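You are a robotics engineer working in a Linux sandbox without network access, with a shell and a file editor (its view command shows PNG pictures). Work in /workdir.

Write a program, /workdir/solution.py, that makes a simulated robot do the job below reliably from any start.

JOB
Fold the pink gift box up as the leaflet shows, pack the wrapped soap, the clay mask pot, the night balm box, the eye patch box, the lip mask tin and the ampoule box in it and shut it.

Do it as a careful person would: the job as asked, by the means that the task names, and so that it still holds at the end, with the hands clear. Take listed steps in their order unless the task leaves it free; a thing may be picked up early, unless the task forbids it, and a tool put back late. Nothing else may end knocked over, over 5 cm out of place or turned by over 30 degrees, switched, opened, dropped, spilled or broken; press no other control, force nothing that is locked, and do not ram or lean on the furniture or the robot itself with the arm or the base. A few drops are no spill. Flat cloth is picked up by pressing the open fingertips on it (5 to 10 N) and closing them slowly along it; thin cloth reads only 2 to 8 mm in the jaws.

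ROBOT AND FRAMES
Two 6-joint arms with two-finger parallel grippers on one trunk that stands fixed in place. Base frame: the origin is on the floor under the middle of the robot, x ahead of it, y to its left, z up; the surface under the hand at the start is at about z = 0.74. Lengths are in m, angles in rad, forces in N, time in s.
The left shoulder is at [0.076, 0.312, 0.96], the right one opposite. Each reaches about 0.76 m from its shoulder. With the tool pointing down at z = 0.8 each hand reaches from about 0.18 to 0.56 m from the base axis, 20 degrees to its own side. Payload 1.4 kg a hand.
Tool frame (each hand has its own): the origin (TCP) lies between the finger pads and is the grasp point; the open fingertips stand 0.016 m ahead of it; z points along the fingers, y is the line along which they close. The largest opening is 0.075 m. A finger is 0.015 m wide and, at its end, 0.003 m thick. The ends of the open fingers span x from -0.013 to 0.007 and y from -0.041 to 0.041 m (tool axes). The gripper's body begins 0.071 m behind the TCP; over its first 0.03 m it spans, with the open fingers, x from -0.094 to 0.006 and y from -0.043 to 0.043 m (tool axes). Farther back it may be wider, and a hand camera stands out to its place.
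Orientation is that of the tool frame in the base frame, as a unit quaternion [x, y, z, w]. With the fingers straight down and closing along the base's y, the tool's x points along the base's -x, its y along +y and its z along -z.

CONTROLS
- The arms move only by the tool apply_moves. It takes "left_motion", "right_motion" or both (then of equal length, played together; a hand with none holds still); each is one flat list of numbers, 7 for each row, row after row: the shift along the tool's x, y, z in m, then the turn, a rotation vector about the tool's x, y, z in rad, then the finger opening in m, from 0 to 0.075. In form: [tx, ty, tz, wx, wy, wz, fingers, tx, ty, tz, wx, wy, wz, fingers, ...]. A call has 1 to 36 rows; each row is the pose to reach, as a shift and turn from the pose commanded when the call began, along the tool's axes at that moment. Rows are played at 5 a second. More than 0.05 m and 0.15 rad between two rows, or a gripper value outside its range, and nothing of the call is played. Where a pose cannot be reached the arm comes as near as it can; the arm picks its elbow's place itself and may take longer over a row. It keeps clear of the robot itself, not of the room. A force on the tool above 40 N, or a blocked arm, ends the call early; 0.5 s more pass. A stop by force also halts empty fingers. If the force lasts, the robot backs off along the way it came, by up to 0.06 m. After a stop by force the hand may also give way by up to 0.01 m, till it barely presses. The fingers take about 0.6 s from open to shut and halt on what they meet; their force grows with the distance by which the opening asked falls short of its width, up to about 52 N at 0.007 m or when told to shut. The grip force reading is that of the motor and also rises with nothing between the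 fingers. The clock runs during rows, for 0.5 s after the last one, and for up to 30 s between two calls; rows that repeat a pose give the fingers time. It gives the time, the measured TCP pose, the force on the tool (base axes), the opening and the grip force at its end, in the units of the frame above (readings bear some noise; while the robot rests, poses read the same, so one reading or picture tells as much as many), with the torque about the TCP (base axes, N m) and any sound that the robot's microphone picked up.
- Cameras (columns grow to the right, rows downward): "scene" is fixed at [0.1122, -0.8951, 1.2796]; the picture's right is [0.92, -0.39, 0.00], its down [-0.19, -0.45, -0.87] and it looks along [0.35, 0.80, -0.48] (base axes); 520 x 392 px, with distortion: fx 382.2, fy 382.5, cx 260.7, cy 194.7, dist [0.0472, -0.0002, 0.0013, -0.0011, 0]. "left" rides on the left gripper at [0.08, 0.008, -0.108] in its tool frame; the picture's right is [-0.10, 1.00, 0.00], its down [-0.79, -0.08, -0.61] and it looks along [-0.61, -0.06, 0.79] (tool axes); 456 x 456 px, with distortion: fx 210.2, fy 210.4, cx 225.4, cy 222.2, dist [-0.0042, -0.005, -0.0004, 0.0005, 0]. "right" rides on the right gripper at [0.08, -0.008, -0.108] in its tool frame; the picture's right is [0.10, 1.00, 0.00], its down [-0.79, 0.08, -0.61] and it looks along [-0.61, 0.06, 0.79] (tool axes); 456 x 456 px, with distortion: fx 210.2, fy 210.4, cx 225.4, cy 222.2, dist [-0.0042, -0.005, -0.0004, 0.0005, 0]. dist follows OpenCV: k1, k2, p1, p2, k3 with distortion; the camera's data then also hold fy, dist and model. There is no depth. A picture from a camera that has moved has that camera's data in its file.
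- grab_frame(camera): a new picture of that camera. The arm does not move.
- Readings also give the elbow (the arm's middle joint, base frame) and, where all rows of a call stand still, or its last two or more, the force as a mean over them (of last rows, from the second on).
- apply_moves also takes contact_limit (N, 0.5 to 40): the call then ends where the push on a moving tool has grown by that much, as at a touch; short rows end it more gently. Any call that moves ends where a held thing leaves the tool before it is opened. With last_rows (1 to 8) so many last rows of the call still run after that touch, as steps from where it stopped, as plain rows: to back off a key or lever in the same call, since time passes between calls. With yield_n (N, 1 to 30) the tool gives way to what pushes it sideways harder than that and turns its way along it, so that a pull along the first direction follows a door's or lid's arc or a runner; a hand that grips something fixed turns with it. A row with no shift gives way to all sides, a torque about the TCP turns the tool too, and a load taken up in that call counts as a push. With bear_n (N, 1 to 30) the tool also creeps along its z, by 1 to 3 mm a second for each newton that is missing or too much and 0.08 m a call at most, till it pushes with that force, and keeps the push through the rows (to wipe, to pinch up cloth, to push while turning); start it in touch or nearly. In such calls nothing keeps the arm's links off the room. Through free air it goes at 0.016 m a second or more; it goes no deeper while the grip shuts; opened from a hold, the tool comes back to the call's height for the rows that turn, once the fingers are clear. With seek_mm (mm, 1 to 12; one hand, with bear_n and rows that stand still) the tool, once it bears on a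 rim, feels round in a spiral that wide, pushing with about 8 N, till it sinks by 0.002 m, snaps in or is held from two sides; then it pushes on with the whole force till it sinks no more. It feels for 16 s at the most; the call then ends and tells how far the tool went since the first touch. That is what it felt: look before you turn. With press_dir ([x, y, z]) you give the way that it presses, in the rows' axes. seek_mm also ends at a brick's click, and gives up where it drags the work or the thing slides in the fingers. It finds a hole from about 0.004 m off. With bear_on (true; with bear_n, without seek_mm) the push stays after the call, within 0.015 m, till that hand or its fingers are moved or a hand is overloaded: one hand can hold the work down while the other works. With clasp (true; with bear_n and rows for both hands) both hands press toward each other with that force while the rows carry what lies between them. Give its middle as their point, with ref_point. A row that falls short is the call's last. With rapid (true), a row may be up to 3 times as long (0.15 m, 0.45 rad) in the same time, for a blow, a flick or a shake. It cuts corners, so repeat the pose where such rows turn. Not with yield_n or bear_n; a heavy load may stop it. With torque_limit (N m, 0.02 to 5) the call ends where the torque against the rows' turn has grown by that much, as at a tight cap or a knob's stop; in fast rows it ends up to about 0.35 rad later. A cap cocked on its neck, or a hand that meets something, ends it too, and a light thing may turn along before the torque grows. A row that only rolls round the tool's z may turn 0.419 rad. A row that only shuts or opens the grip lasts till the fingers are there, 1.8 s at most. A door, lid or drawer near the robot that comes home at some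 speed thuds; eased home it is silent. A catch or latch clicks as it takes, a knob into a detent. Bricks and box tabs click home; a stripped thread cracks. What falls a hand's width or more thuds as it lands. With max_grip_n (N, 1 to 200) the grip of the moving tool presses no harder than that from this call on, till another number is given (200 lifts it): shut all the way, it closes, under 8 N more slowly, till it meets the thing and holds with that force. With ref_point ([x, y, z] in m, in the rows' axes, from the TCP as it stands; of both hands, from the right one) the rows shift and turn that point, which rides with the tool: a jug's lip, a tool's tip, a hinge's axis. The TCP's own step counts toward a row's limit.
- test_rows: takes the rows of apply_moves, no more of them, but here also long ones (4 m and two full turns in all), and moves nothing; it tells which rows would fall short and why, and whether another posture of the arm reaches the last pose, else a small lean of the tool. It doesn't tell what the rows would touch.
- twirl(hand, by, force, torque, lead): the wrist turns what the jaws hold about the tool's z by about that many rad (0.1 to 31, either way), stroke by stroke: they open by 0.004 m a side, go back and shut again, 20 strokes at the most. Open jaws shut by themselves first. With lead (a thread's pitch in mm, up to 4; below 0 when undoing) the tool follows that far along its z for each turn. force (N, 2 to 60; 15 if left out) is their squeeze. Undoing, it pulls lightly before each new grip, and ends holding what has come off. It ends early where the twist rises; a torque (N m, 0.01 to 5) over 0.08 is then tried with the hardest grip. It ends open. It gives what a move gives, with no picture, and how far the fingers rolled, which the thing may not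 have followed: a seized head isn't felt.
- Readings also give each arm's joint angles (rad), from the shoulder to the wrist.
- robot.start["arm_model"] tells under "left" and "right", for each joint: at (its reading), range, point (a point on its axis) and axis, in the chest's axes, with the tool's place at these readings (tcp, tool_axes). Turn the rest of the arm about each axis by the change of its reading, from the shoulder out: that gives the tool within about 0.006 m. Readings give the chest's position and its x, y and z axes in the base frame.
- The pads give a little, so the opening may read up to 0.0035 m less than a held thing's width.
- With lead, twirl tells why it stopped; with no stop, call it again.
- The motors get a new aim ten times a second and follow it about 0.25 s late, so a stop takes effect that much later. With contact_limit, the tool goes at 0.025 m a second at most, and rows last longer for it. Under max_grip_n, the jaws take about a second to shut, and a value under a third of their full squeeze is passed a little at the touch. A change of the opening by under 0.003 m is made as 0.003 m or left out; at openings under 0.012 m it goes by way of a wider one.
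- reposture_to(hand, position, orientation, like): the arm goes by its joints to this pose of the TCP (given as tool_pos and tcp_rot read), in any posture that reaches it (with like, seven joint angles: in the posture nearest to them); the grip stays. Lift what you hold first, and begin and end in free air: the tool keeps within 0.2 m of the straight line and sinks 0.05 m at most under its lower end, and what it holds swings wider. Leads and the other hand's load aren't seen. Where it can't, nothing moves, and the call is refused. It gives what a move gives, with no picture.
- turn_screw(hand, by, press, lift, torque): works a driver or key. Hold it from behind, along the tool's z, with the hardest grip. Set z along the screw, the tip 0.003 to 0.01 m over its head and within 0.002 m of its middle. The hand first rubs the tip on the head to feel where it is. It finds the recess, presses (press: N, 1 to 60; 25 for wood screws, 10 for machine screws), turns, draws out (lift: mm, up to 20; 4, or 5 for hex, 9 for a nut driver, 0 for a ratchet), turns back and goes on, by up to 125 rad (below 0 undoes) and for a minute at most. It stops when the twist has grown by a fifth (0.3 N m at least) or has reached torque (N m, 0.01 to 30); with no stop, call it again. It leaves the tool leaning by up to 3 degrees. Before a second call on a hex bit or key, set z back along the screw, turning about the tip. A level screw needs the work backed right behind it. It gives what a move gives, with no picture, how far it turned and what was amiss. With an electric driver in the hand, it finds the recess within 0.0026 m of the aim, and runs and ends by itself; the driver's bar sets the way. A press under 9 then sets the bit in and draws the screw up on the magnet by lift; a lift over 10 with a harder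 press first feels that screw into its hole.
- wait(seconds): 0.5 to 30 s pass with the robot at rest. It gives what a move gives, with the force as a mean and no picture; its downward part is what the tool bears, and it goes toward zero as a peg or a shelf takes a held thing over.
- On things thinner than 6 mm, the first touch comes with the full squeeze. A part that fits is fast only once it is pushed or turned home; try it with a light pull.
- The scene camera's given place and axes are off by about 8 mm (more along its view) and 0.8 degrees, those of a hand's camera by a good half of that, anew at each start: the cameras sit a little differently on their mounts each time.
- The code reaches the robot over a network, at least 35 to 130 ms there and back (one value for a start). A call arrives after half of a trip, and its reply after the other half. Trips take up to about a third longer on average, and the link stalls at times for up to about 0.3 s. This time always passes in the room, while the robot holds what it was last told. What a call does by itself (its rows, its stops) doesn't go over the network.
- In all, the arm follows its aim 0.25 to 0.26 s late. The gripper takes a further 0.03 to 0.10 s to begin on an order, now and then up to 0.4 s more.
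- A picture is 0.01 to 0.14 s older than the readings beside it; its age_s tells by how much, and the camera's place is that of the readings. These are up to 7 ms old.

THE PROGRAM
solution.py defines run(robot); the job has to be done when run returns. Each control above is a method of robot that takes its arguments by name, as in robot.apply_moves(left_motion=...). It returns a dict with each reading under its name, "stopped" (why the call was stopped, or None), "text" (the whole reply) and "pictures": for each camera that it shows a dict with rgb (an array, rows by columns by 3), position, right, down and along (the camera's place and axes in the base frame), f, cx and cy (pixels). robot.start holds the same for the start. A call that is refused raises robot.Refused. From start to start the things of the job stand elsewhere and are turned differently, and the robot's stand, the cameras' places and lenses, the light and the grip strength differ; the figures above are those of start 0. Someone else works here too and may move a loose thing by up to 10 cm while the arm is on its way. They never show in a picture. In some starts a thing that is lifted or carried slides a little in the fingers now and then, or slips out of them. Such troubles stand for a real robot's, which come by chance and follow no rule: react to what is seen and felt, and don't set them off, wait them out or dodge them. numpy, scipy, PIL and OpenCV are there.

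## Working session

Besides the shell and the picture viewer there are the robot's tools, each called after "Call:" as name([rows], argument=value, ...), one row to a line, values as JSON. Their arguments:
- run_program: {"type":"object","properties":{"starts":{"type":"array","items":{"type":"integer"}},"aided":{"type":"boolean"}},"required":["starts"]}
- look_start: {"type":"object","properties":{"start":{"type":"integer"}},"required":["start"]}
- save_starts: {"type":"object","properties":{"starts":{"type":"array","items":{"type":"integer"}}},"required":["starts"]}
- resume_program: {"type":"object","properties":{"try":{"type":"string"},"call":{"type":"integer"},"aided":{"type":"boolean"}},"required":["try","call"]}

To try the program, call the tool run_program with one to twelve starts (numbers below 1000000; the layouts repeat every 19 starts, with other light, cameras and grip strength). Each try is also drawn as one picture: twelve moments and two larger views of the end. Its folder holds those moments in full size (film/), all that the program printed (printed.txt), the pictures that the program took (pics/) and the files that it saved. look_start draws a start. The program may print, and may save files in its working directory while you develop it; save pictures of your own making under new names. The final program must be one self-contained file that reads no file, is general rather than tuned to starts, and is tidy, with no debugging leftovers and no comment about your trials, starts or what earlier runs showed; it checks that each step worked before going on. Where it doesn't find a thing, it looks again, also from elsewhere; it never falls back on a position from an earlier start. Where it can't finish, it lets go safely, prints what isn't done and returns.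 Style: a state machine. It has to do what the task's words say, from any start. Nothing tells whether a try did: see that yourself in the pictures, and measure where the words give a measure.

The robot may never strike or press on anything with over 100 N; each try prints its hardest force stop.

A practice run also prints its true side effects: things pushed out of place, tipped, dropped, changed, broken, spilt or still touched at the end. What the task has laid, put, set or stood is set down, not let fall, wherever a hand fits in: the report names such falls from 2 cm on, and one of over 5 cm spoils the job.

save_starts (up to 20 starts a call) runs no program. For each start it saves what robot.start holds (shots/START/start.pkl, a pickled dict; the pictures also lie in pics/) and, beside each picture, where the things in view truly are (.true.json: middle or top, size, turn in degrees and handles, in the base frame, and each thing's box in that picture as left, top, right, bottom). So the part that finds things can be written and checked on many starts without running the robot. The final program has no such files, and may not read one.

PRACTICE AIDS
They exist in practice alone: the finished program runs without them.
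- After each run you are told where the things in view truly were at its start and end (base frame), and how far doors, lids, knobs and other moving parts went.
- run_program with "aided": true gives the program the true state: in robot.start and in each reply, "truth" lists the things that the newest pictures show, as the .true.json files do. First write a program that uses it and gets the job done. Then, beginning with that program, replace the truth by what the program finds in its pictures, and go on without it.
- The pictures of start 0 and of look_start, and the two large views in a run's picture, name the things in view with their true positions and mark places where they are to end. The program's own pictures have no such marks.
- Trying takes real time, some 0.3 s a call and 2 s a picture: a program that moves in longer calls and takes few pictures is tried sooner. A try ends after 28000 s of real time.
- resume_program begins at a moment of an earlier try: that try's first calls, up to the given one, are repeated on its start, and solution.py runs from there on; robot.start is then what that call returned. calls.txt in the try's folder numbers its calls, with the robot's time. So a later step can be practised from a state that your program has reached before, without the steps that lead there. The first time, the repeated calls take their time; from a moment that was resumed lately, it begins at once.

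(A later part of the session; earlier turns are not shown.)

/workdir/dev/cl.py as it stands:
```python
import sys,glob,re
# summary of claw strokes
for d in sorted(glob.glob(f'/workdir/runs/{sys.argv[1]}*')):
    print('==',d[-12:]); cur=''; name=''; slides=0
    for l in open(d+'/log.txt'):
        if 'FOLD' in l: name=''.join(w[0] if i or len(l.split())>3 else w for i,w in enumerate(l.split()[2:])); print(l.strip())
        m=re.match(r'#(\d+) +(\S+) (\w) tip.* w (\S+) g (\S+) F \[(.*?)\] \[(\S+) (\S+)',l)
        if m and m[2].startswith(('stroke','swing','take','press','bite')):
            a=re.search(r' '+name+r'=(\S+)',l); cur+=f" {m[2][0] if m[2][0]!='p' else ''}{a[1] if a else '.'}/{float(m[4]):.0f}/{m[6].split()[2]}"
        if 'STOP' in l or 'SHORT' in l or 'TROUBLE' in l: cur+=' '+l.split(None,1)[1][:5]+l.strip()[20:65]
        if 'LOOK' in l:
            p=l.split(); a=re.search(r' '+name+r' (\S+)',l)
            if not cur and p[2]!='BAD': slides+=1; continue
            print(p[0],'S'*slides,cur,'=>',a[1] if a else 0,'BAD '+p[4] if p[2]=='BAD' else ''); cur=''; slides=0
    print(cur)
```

Call:
run_program(starts=[0,5], aided=true)

```text
start 0: the program ran to its end; ended at 642 s after 440 calls; force stops 1, the hardest at 50 N; side effects: none; picture: runs/032_start0/film.png
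truly, at the start (base frame, m): pink gift box middle [0.423, -0.202, 0.741], turned -176.0 degrees; wrapped soap middle [0.517, 0.177, 0.755], turned -103.0 degrees; pink gift box inside top [0.423, -0.203, 0.742], turned -176.0 degrees; clay mask pot middle [0.505, 0.088, 0.755], turned -86.0 degrees; night balm box middle [0.585, 0.077, 0.755], turned -104.0 degrees; eye patch box middle [0.438, 0.188, 0.754], turned -94.0 degrees; lip mask tin middle [0.426, 0.099, 0.753], turned -107.0 degrees; ampoule box middle [0.597, 0.166, 0.753], turned -95.0 degrees; pink gift box right front ear middle [0.294, -0.11, 0.741], turned to -0.0 degrees (shut 90.0, open 0.0); pink gift box inner wall middle [0.411, -0.045, 0.741], turned to -0.0 degrees (shut 90.0, open 0.0); pink gift box wall top middle [0.414, -0.073, 0.741], turned to -0.0 degrees (shut 90.0, open 0.0); pink gift box front wall middle [0.416, -0.101, 0.741], turned to -0.0 degrees (shut 90.0, open 0.0); pink gift box right side middle [0.301, -0.211, 0.741], turned to 0.0 degrees (shut 90.0, open 0.0); pink gift box right back ear middle [0.309, -0.31, 0.741], turned to 0.0 degrees (shut 90.0, open 0.0); pink gift box left front ear middle [0.537, -0.092, 0.741], turned to -0.0 degrees (shut 90.0, open 0.0); pink gift box back wall middle [0.43, -0.302, 0.741], turned to -0.0 degrees (shut 90.0, open 0.0)
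truly, at the end (base frame, m): pink gift box middle [0.356, -0.327, 0.741], turned -164.0 degrees; wrapped soap middle [0.517, 0.177, 0.755], turned -103.0 degrees; pink gift box inside top [0.356, -0.328, 0.742], turned -164.0 degrees; clay mask pot middle [0.505, 0.088, 0.755], turned -86.0 degrees; night balm box middle [0.585, 0.077, 0.755], turned -104.0 degrees; eye patch box middle [0.438, 0.188, 0.754], turned -94.0 degrees; lip mask tin middle [0.426, 0.099, 0.753], turned -107.0 degrees; ampoule box middle [0.597, 0.166, 0.753], turned -95.0 degrees; pink gift box inner wall middle [0.317, -0.191, 0.765], turned to 65.8 degrees (shut 90.0, open 0.0); pink gift box left front ear middle [0.429, -0.201, 0.765], turned to -1.1 degrees (shut 90.0, open 0.0); pink gift box front wall middle [0.328, -0.23, 0.741], turned to -0.0 degrees (shut 90.0, open 0.0); pink gift box wall top middle [0.321, -0.203, 0.741], turned to 0.9 degrees (shut 90.0, open 0.0); pink gift box right front ear middle [0.226, -0.259, 0.764], turned to -0.1 degrees (shut 90.0, open 0.0); pink gift box left side middle [0.457, -0.298, 0.766], turned to 70.9 degrees (shut 90.0, open 0.0); pink gift box right side middle [0.253, -0.356, 0.765], turned to 65.8 degrees (shut 90.0, open 0.0); pink gift box left back ear middle [0.484, -0.395, 0.765], turned to -0.9 degrees (shut 90.0, open 0.0)
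truly, parts that move: pink gift box right front ear turns from 90 (shut) to 0 (open) degrees: -0 at the start, -0.1 to -0 on the way, -0.1 at the end; pink gift box inner wall turns from 90 (shut) to 0 (open) degrees: -0 at the start, -0.3 to 127.6 on the way, 65.8 at the end; pink gift box wall top turns from 90 (shut) to 0 (open) degrees: -0 at the start, -0.5 to 13.1 on the way, 0.9 at the end; pink gift box front wall turns from 90 (shut) to 0 (open) degrees: -0 at the start, -0.2 to 0.5 on the way, -0 at the end; pink gift box right side turns from 90 (shut) to 0 (open) degrees: 0 at the start, 0 to 131.6 on the way, 65.8 at the end; pink gift box right back ear turns from 90 (shut) to 0 (open) degrees: 0 at the start, 0 to 0.1 on the way, 0.1 at the end; pink gift box left front ear turns from 90 (shut) to 0 (open) degrees: -0 at the start, -1.4 to 0.2 on the way, -1.1 at the end; pink gift box back wall turns from 90 (shut) to 0 (open) degrees: -0 at the start, -0.1 to 1.4 on the way, 0 at the end

start 5: the program ran to its end; ended at 709 s after 536 calls; force stops 1, the hardest at 50 N; side effects: none; picture: runs/032_start5/film.png
truly, at the start (base frame, m): pink gift box middle [0.446, -0.199, 0.741], turned 176.0 degrees; wrapped soap middle [0.505, 0.244, 0.755], turned -86.0 degrees; pink gift box inside top [0.446, -0.2, 0.742], turned 176.0 degrees; clay mask pot middle [0.52, 0.155, 0.755], turned -69.0 degrees; night balm box middle [0.599, 0.169, 0.755], turned -87.0 degrees; eye patch box middle [0.426, 0.231, 0.754], turned -77.0 degrees; lip mask tin middle [0.441, 0.142, 0.753], turned -90.0 degrees; ampoule box middle [0.584, 0.257, 0.753], turned -78.0 degrees; pink gift box right front ear middle [0.332, -0.089, 0.741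], turned to -0.0 degrees (shut 90.0, open 0.0); pink gift box right side middle [0.324, -0.19, 0.741], turned to 0.0 degrees (shut 90.0, open 0.0); goods tray middle [0.512, 0.2, 0.747], turned -81.0 degrees; pink gift box inner wall middle [0.458, -0.042, 0.741], turned to -0.0 degrees (shut 90.0, open 0.0); pink gift box wall top middle [0.456, -0.07, 0.741], turned to -0.0 degrees (shut 90.0, open 0.0); pink gift box front wall middle [0.453, -0.099, 0.741], turned to -0.0 degrees (shut 90.0, open 0.0); pink gift box right back ear middle [0.317, -0.29, 0.741], turned to 0.0 degrees (shut 90.0, open 0.0); pink gift box back wall middle [0.438, -0.299, 0.741], turned to -0.0 degrees (shut 90.0, open 0.0)
truly, at the end (base frame, m): pink gift box middle [0.379, -0.253, 0.741], turned 169.0 degrees; wrapped soap middle [0.505, 0.244, 0.755], turned -86.0 degrees; pink gift box inside top [0.379, -0.255, 0.742], turned 169.0 degrees; clay mask pot middle [0.52, 0.155, 0.755], turned -69.0 degrees; night balm box middle [0.599, 0.169, 0.755], turned -87.0 degrees; eye patch box middle [0.426, 0.231, 0.754], turned -77.0 degrees; lip mask tin middle [0.441, 0.142, 0.753], turned -90.0 degrees; ampoule box middle [0.584, 0.257, 0.753], turned -78.0 degrees; pink gift box inner wall middle [0.406, -0.114, 0.765], turned to 64.5 degrees (shut 90.0, open 0.0); pink gift box front wall middle [0.398, -0.154, 0.741], turned to 0.0 degrees (shut 90.0, open 0.0); pink gift box left front ear middle [0.502, -0.174, 0.765], turned to -1.0 degrees (shut 90.0, open 0.0); pink gift box wall top middle [0.403, -0.127, 0.741], turned to 1.4 degrees (shut 90.0, open 0.0); pink gift box right front ear middle [0.293, -0.134, 0.764], turned to 0.0 degrees (shut 90.0, open 0.0); pink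 gift box left side middle [0.483, -0.273, 0.765], turned to 68.5 degrees (shut 90.0, open 0.0); pink gift box right side middle [0.274, -0.233, 0.765], turned to 65.3 degrees (shut 90.0, open 0.0); pink gift box back wall middle [0.36, -0.352, 0.741], turned to -0.0 degrees (shut 90.0, open 0.0)
truly, parts that move: pink gift box right front ear turns from 90 (shut) to 0 (open) degrees: -0 at the start, -0 to 0.1 on the way, 0 at the end; pink gift box right side turns from 90 (shut) to 0 (open) degrees: 0 at the start, 0 to 130.6 on the way, 65.3 at the end; pink gift box inner wall turns from 90 (shut) to 0 (open) degrees: -0 at the start, -0.4 to 124.3 on the way, 64.5 at the end; pink gift box wall top turns from 90 (shut) to 0 (open) degrees: -0 at the start, -0.2 to 14.1 on the way, 1.4 at the end; pink gift box front wall turns from 90 (shut) to 0 (open) degrees: -0 at the start, -0.1 to 1.6 on the way, 0 at the end; pink gift box right back ear turns from 90 (shut) to 0 (open) degrees: 0 at the start, 0 to 0.1 on the way, 0 at the end; pink gift box back wall turns from 90 (shut) to 0 (open) degrees: -0 at the start, -0.7 to 0.4 on the way, -0 at the end; pink gift box left side turns from 90 (shut) to 0 (open) degrees: 0 at the start, 0 to 138.3 on the way, 68.5 at the end
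```

```bash
cd /workdir; python3 dev/cl.py 032 | cut -c1-200 | head -90
```

```text
== s/032_start0
#3 FOLD near
#18 SS  ./75/22 b./64/22 8/60/25 22/56/19 12/50/16 12/75/13 s12/75/-1 => 12/12 
#34   12/75/24 b12/63/20 19/63/23 32/56/20 38/49/13 15/74/13 s14/75/0 => 13/14 
#50   14/75/21 b14/63/22 21/63/26 37/58/19 45/49/16 21/75/12 s21/75/0 => 20/21 
#116 SSSSS  t20/44/3 t20/44/14 STOP  row 3 (right hand): the force on the tool pa => 21/20 
#184 SSSSS  t20/44/2 t20/44/19 t17/16/12 t17/16/8 s132/1/2 s87/1/22 s73/40/2 s68/40/-2 => 69/68 
#184 FOLD far
#207   1/75/23 b1/62/21 b1/75/22 1/75/26 b1/62/24 b1/74/24 1/74/21 b1/63/22 9/58/21 23/56/20 13/50/18 13/74/17 s13/75/0 => 13/13 
#226   13/75/22 b13/63/22 22/61/25 38/57/25 52/52/19 56/49/18 27/74/13 s27/75/0 => 27/27 
#249 S  t27/44/2 t26/44/2 t38/15/10 t37/15/10 s139/1/4 s88/1/2 s72/40/0 s72/40/-2 => 73/72 
#249 FOLD near wing
#290 SS  1/75/24 b2/64/23 10/64/25 28/61/22 46/56/20 26/40/16 26/74/10 s26/75/-1 => 26/26 
#304   t26/44/2 t26/43/19 t29/15/13 t28/15/11 s138/1/2 s90/1/18 s74/40/2 s73/40/-2 => 72/73 BAD 0.40
#304 FOLD far wing
#335 S  ./75/22 b./64/24 10/64/27 28/60/23 45/56/20 25/43/18 25/74/11 s25/75/0 => 27/25 
#349   t25/44/1 t25/44/1 t34/14/11 t34/14/11 s140/1/4 s89/1/3 s73/40/2 s73/40/-2 => 75/73 
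#349 FOLD flap
#378 S  1/75/23 b1/63/21 9/63/25 28/59/25 44/55/19 59/50/16 62/46/19 30/74/11 s30/75/1 => 24/30 
#392   t30/44/2 t30/43/3 t33/14/11 t33/14/10 s144/1/3 s91/1/1 s75/40/0 s75/40/-2 => 76/75 
#392 FOLD inner
#408   ./75/21 b./62/21 3/62/23 11/61/25 4/49/15 4/74/14 s4/75/-2 => 4/4 
#426   4/75/24 b4/63/24 8/62/24 17/60/24 28/55/20 44/52/17 48/51/25 21/74/7 s21/75/-2 => 21/21 BAD 0.38
#440   t21/44/2 t21/44/7 t24/16/15 t24/17/12 s128/1/2 s85/1/2 s66/40/0 s66/40/-2 => 69/66 BAD 0.40

== s/032_start5
#3 FOLD near
#19 SS  ./75/18 b./62/23 7/62/25 24/61/24 39/58/18 19/50/17 19/74/10 s19/75/-1 => 15/19 
#104 SSSSSSS  t19/44/3 t19/44/3 STOP row 3 (right hand): the force on the tool pas => 17/19 
#169 SSSSS  t19/44/3 t19/44/20 t20/15/8 t19/15/10 s131/1/1 s83/1/3 s67/40/-1 s67/40/-2 => 69/67 
#169 FOLD far
#186   1/75/19 b1/63/19 8/63/21 25/59/22 14/50/15 14/74/16 s14/75/0 => 15/14 
#202 S  SHORT4 (row 24: joint 4 at its end (1 is at the sh => 16/14 
#216   t14/44/2 t14/44/3 t12/12/0 STOP  row 2 (right hand): the held thing left the  SHORT (row 6: joint 6 at its end (1 is at the shou SHORT (row 4: joint 6 at its end (1 is at the shou SHORT (row 3:
#235   12/75/22 b12/63/21 19/62/23 36/58/22 46/51/14 20/74/10 s20/75/1 => 21/20 
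#249   t20/44/1 t20/44/2 t24/14/8 t24/14/7 s138/1/5 s88/1/3 s72/40/1 s72/40/-2 => 73/72 
#249 FOLD near wing
#297 SSS  ./75/6 b./63/17 1/55/12 1/43/18 1/74/14 s1/75/0 => 3/1 
#333 S  1/75/3 b1/62/14 b1/75/22 1/75/10 b1/61/18 b1/74/18 1/74/27 b1/61/19 b1/74/22 1/74/17 b1/62/17 b1/74/17 1/74/22 1/75/16 s1/75/-3 => 3/1 
#351   1/75/5 b1/64/20 9/64/14 1/46/17 1/42/20 1/74/14 s1/75/0 => 4/1 
#386 S  1/75/3 b2/62/14 b2/75/21 2/75/11 b2/61/16 b2/74/18 2/74/22 b2/60/23 b2/74/23 2/74/20 b2/63/23 b2/74/19 2/74/23 2/74/13 s2/74/-4 => 4/2 
#403   2/75/4 b1/63/17 10/59/12 1/44/18 1/41/20 1/74/14 s1/75/1 => 3/1 
#419   1/75/1 b1/64/16 9/62/16 2/42/9 2/74/14 s2/74/0 => 6/2 
#419 FOLD far wing
#437   TROUBr wing panel doesn't stay up ./74/16 b./64/20 8/61/23 27/57/22 42/52/17 17/43/15 17/74/18 s17/75/0 => 22/17 
#463 S  t17/44/2 t17/44/5 t25/14/8 t25/14/8 s139/1/3 s88/1/3 s72/40/2 s72/40/-2 => 72/72 
#463 FOLD flap
#486   1/75/13 b1/62/18 b1/74/18 1/74/17 b1/63/18 9/63/22 28/59/21 44/55/20 60/50/20 58/47/20 29/74/13 s29/75/0 => 38/29 
#501   t29/44/2 t29/44/3 t35/16/13 t34/17/10 s145/1/2 s93/1/9 s78/40/2 s76/40/-2 => 76/76 
#501 FOLD inner
#521   ./75/19 b./64/21 4/63/22 12/60/22 24/59/20 42/55/19 49/52/21 20/74/10 s20/75/0 => 23/20 
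#536   t20/44/2 t20/44/4 t28/15/12 t28/15/10 s124/1/2 s83/1/3 s64/40/0 s64/40/-3 => 69/64 
```

```bash
cd /workdir; ls; ls dev; wc -l dev/p*.py
```

```text
__pycache__
dev
pics
runs
shots
solution.py
start0
v
an1.py
an2.py
base0.py
cl.py
e_scrape.py
fitk.py
fitk2.py
kin0.py
last.sh
lib.py
looks.sh
mont.py
old_claw.py
p1_core.py
p2_box.py
p3_see.py
p4_know.py
p5_arm.py
p5_room.py
p6_rig.py
p7_fold.py
rect.py
show.py
t1.py
t2.py
t3.py
t4.py
t5.py
t6.py
t7.py
t8.py
t9.py
tilt.py
top.py
tr.sh
x.sh
x_bot.py
x_dev.py
y.sh
  150 dev/p1_core.py
  113 dev/p2_box.py
  258 dev/p3_see.py
  170 dev/p4_know.py
  201 dev/p5_arm.py
   42 dev/p5_room.py
  143 dev/p6_rig.py
  208 dev/p7_fold.py
 1285 total
```

```bash
cd /workdir/dev; cat p1_core.py p2_box.py
```

```text
import itertools
import math

import cv2
import numpy as np
from scipy.linalg import block_diag
from scipy.spatial.transform import Rotation

HANDS = ("left", "right")
UP = np.array([0.0, 0.0, 1.0])
OPEN = 0.075
TIP = np.array([0.0, 0.0, 0.016])       # end of the shut fingers, tool frame


# ---------------------------------------------------------------- geometry

def unit(v):
    v = np.asarray(v, float)
    return v / np.linalg.norm(v)


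def turn(axis, angle):
    """Rotation matrix about a unit axis."""
    x, y, z = axis
    c, s = math.cos(angle), math.sin(angle)
    k = 1 - c
    return np.array([[c + x * x * k, x * y * k - z * s, x * z * k + y * s],
                     [y * x * k + z * s, c + y * y * k, y * z * k - x * s],
                     [z * x * k - y * s, z * y * k + x * s, c + z * z * k]])


def rot_exp(w):
    angle = math.sqrt(w[0] ** 2 + w[1] ** 2 + w[2] ** 2)
    return np.eye(3) if angle < 1e-12 else turn(np.asarray(w) / angle, angle)


def rot_log(R):
    w = 0.5 * np.array([R[2, 1] - R[1, 2], R[0, 2] - R[2, 0], R[1, 0] - R[0, 1]])
    s, c = math.sqrt(w @ w), 0.5 * (R[0, 0] + R[1, 1] + R[2, 2] - 1)
    if c < -0.99:
        return Rotation.from_matrix(R).as_rotvec()
    return w if s < 1e-9 else w * (math.atan2(s, c) / s)


def pose(R=None, p=(0.0, 0.0, 0.0)):
    T = np.eye(4)
    if R is not None:
        T[:3, :3] = R
    T[:3, 3] = p
    return T


def inverse(T):
    return pose(T[:3, :3].T, -T[:3, :3].T @ T[:3, 3])


def carry(T, points):
    return np.asarray(points, float) @ T[:3, :3].T + T[:3, 3]


def shifted(T, way):
    return pose(T[:3, :3], T[:3, 3] + way)


def twisted(T, twist, pivot):
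    """A pose shifted by twist[:3] and turned by twist[3:] about a pivot."""
    R = rot_exp(twist[3:])
    return pose(R, pivot - R @ pivot + twist[:3]) @ T


def blend(A, B, t):
    R = A[:3, :3] @ rot_exp(t * rot_log(A[:3, :3].T @ B[:3, :3]))
    return pose(R, A[:3, 3] + t * (B[:3, 3] - A[:3, 3]))


def apart(A, B):
    """Distance and angle between two poses."""
    return (float(np.linalg.norm(A[:3, 3] - B[:3, 3])),
            float(np.linalg.norm(rot_log(A[:3, :3].T @ B[:3, :3]))))


def axes(z, x):
    """Tool axes with the fingers along z and the camera side towards x."""
    z = unit(z)
    x = unit(np.asarray(x, float) - z * (z @ x))
    return np.column_stack([x, np.cross(z, x), z])


def tool_at(point, R, contact=TIP):
    """Tool pose that puts a point of the tool at a place."""
    return pose(R, np.asarray(point, float) - R @ contact)


class Kinematics:
    """Forward and inverse kinematics of one arm, from the robot's own arm model."""
    JOINTS = [0, 1, 3, 4, 5, 6]
    SQUARE = np.radians([0, 0, 90, 90, 90, 0])      # upper arm up, forearm ahead, fingers down

    def __init__(self, start, hand):
        model = start["arm_model"][hand]
        chest = np.array(start["chest position"])
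        self.q0 = np.array(model["at"])[self.JOINTS]
        self.range = np.array(model["range"])[self.JOINTS]
        self.point = np.array(model["point"])[self.JOINTS] + chest
        self.axis = np.array([unit(model["axis"][j]) for j in self.JOINTS])
        R = Rotation.from_matrix(np.array(model["tool_axes"]).T).as_matrix()
        self.home = pose(R, np.array(model["tcp"]) + chest)
        tool, axis, point = self.chain(self.SQUARE)
        self.sense = np.sign(axis.sum(1)) * [1, 1, 1, 1, -1, -1]    # the arms mirror each other
        wrist = np.r_[point[5, :2], point[4, 2]]
        self.base, self.wrist = point[0] * [1, 1, 0], carry(inverse(tool), wrist)
        flat = (np.vstack([point[1:4], wrist]) - self.base) @ [1j, 0, 1]
        self.shoulder, self.links = flat[0], np.diff(flat)     # as z + ix in the arm's plane

    def chain(self, q):
        """Tool pose, and the axis and a point of each joint."""
        R, t = np.eye(3), np.zeros(3)
        axis, point = np.empty((6, 3)), np.empty((6, 3))
        for j in range(6):
            axis[j], point[j] = R @ self.axis[j], R @ self.point[j] + t
            R = R @ turn(self.axis[j], q[j] - self.q0[j])
            t = point[j] - R @ self.point[j]
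        return pose(R, t) @ self.home, axis, point

    def forward(self, q):
        return self.chain(q)[0]

    def jacobian(self, q):
        T, axis, point = self.chain(q)
        return np.vstack([np.cross(axis, T[:3, 3] - point).T, axis.T])

    def solve(self, T):
        """Joint angles for a pose or an array of poses; out of reach, the elbow is straight."""
        T = np.asarray(T)
        wrist = T[..., :3, :3] @ self.wrist + T[..., :3, 3] - self.base
        heading = np.arctan2(wrist[..., 1], wrist[..., 0])
        c, s = np.cos(heading)[..., None], np.sin(heading)[..., None]
        flat = T[..., 2, :3] + 1j * (c * T[..., 0, :3] + s * T[..., 1, :3])
        aside = c * T[..., 1, :3] - s * T[..., 0, :3]
        pitch = np.angle(-flat[..., 2])
        upper, fore, last = self.links
        span = (wrist[..., 2] + 1j * np.hypot(wrist[..., 0], wrist[..., 1])
                - last * np.exp(1j * pitch) - self.shoulder)
        cosine = (abs(span) ** 2 - abs(upper) ** 2 - abs(fore) ** 2) / (2 * abs(upper * fore))
        elbow = np.arccos(np.clip(cosine, -1, 1)) - np.angle(fore / upper)
        shoulder = np.angle(span / (upper + fore * np.exp(1j * elbow)))
        ahead = (flat * np.exp(-1j * pitch)[..., None]).imag
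        return self.SQUARE + self.sense * np.stack(
            [heading, shoulder, elbow, pitch - shoulder - elbow, -np.arcsin(aside[..., 2]),
             np.arctan2(ahead[..., 1], -ahead[..., 0])], -1)


# ---------------------------------------------------------------- the box

TABLE = 0.74
CARD = 0.0015                           # thickness of the card
MID = 0.00085                           # height of the creases over the table


class Panel:
    """A flat part of the blank. Measures are in mm in the flat blank: u across the
    sides, v towards the front wall, from the middle of the floor."""

    def __init__(self, parent, hinge, out, outline):
        self.parent = parent
        self.hinge = np.array([*hinge, 0.0]) / 1000
        self.out = np.array([*out, 0.0])
        self.axis = np.cross(self.out, UP)
        corners = np.array([[u, v, 0.0] for u, v in outline]) / 1000
        sides = np.roll(corners, -1, 0) - corners
        if np.cross(sides[0], sides[1])[2] < 0:
            corners = corners[::-1]
            sides = np.roll(corners, -1, 0) - corners
        self.corners = corners
        self.normals = np.array([unit(np.cross(s, UP)) for s in sides])
        self.limits = (self.normals * corners).sum(1)
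        self.length = float(((corners - self.hinge) @ self.out).max())


def both_ways(half):
    return half + [(-u, v) for u, v in half[::-1]]


def blank_panels():
    panels = {
        "floor": Panel(None, (0, 0), (1, 0), both_ways([(96, -74.5), (96, 74.5)])),
        "front": Panel("floor", (0, 74.5), (0, 1), both_ways([(95.5, 74.5), (95.5, 126.5)])),
        "top": Panel("front", (0, 126.5), (0, 1), both_ways([(95.5, 126.5), (95.5, 131.3)])),
        "inner": Panel("top", (0, 131.3), (0, 1), both_ways([(93, 131.3), (93, 182.7)])),
        "back": Panel("floor", (0, -74.5), (0, -1), both_ways([(95.5, -126.5), (95.5, -74.5)])),
        "lid": Panel("back", (0, -126.5), (0, -1), both_ways([(92.5, -268.5), (92.5, -126.5)])),
        "flap": Panel("lid", (0, -268.5), (0, -1), both_ways([(76.5, -313.5), (87.6, -268.5)])),
    }
    for name, s in (("near", -1), ("far", 1)):
        def mirror(outline):
            return [(s * u, v) for u, v in outline]
        panels[name] = Panel("floor", (s * 96, 0), (s, 0), mirror(
            [(96, -72.2), (148, -72.2), (148, 72.2), (96, 72.2)]))
        panels[name + " front ear"] = Panel(name, (s * 122, 72.2), (0, 1), mirror(
            [(97.6, 72.2), (146.8, 72.2), (146.8, 113), (135.7, 131.5), (97.6, 131.5)]))
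        panels[name + " back ear"] = Panel(name, (s * 122, -72.2), (0, -1), mirror(
            [(97.6, -72.2), (146.8, -72.2), (146.8, -110.5), (135.7, -128.8), (97.6, -128.8)]))
        panels[name + " wing"] = Panel("lid", (s * 92.5, -197), (s, 0), mirror(
            [(92.5, -129), (136.2, -179), (136.2, -245.5), (92.5, -263.5)]))
    return panels


PANELS = blank_panels()
CREASES = [name for name in PANELS if name != "floor"]


def lineage(name):
    return [name] + lineage(PANELS[name].parent) if name else []


CARRIES = {crease: np.array([crease in lineage(name) for name in PANELS]) for crease in CREASES}


class Box:
    """Where the box stands and how far each crease is folded (rad)."""

    def __init__(self, x, y, yaw, folds=None):
        self.x, self.y, self.yaw = x, y, yaw
        self.folds = dict.fromkeys(CREASES, 0.0) | (folds or {})

    def moved(self, x, y, yaw):
        return Box(x, y, yaw, self.folds)

    def turned(self, angle, point):
        """Turned about a point of its own."""
        way = turn(UP, self.yaw) @ (point - turn(UP, angle) @ point)
        return self.moved(self.x + way[0], self.y + way[1], self.yaw + angle)

    def folded(self, folds):
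        return Box(self.x, self.y, self.yaw, self.folds | folds)

    def frame(self):
        return pose(turn(UP, self.yaw), [self.x, self.y, TABLE])

    def frames(self):
        """For each panel, the motion from the flat blank to where it is now."""
        frames = {"floor": self.frame() @ pose(p=UP * MID)}
        for name in CREASES:
            panel = PANELS[name]
            R = turn(panel.axis, self.folds[name])
            frames[name] = frames[panel.parent] @ pose(R, panel.hinge - R @ panel.hinge)
        return frames

    def corners(self):
        return np.vstack([carry(T, PANELS[name].corners) for name, T in self.frames().items()])


def first_hit(frames, origin, rays):
    """Number of the panel that each ray meets first, or -1."""
    nearest, hit = np.full(len(rays), np.inf), np.full(len(rays), -1)
    for k, (name, T) in enumerate(frames.items()):
        panel = PANELS[name]
        start, ways = carry(inverse(T), origin), rays @ T[:3, :3]
        depth = -start[2] / np.where(np.abs(ways[:, 2]) < 1e-9, 1e-9, ways[:, 2])
        inside = ((start + depth[:, None] * ways) @ panel.normals.T <= panel.limits).all(1)
        inside &= (depth > 0) & (depth < nearest)
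        nearest[inside], hit[inside] = depth[inside], k
    return hit
```

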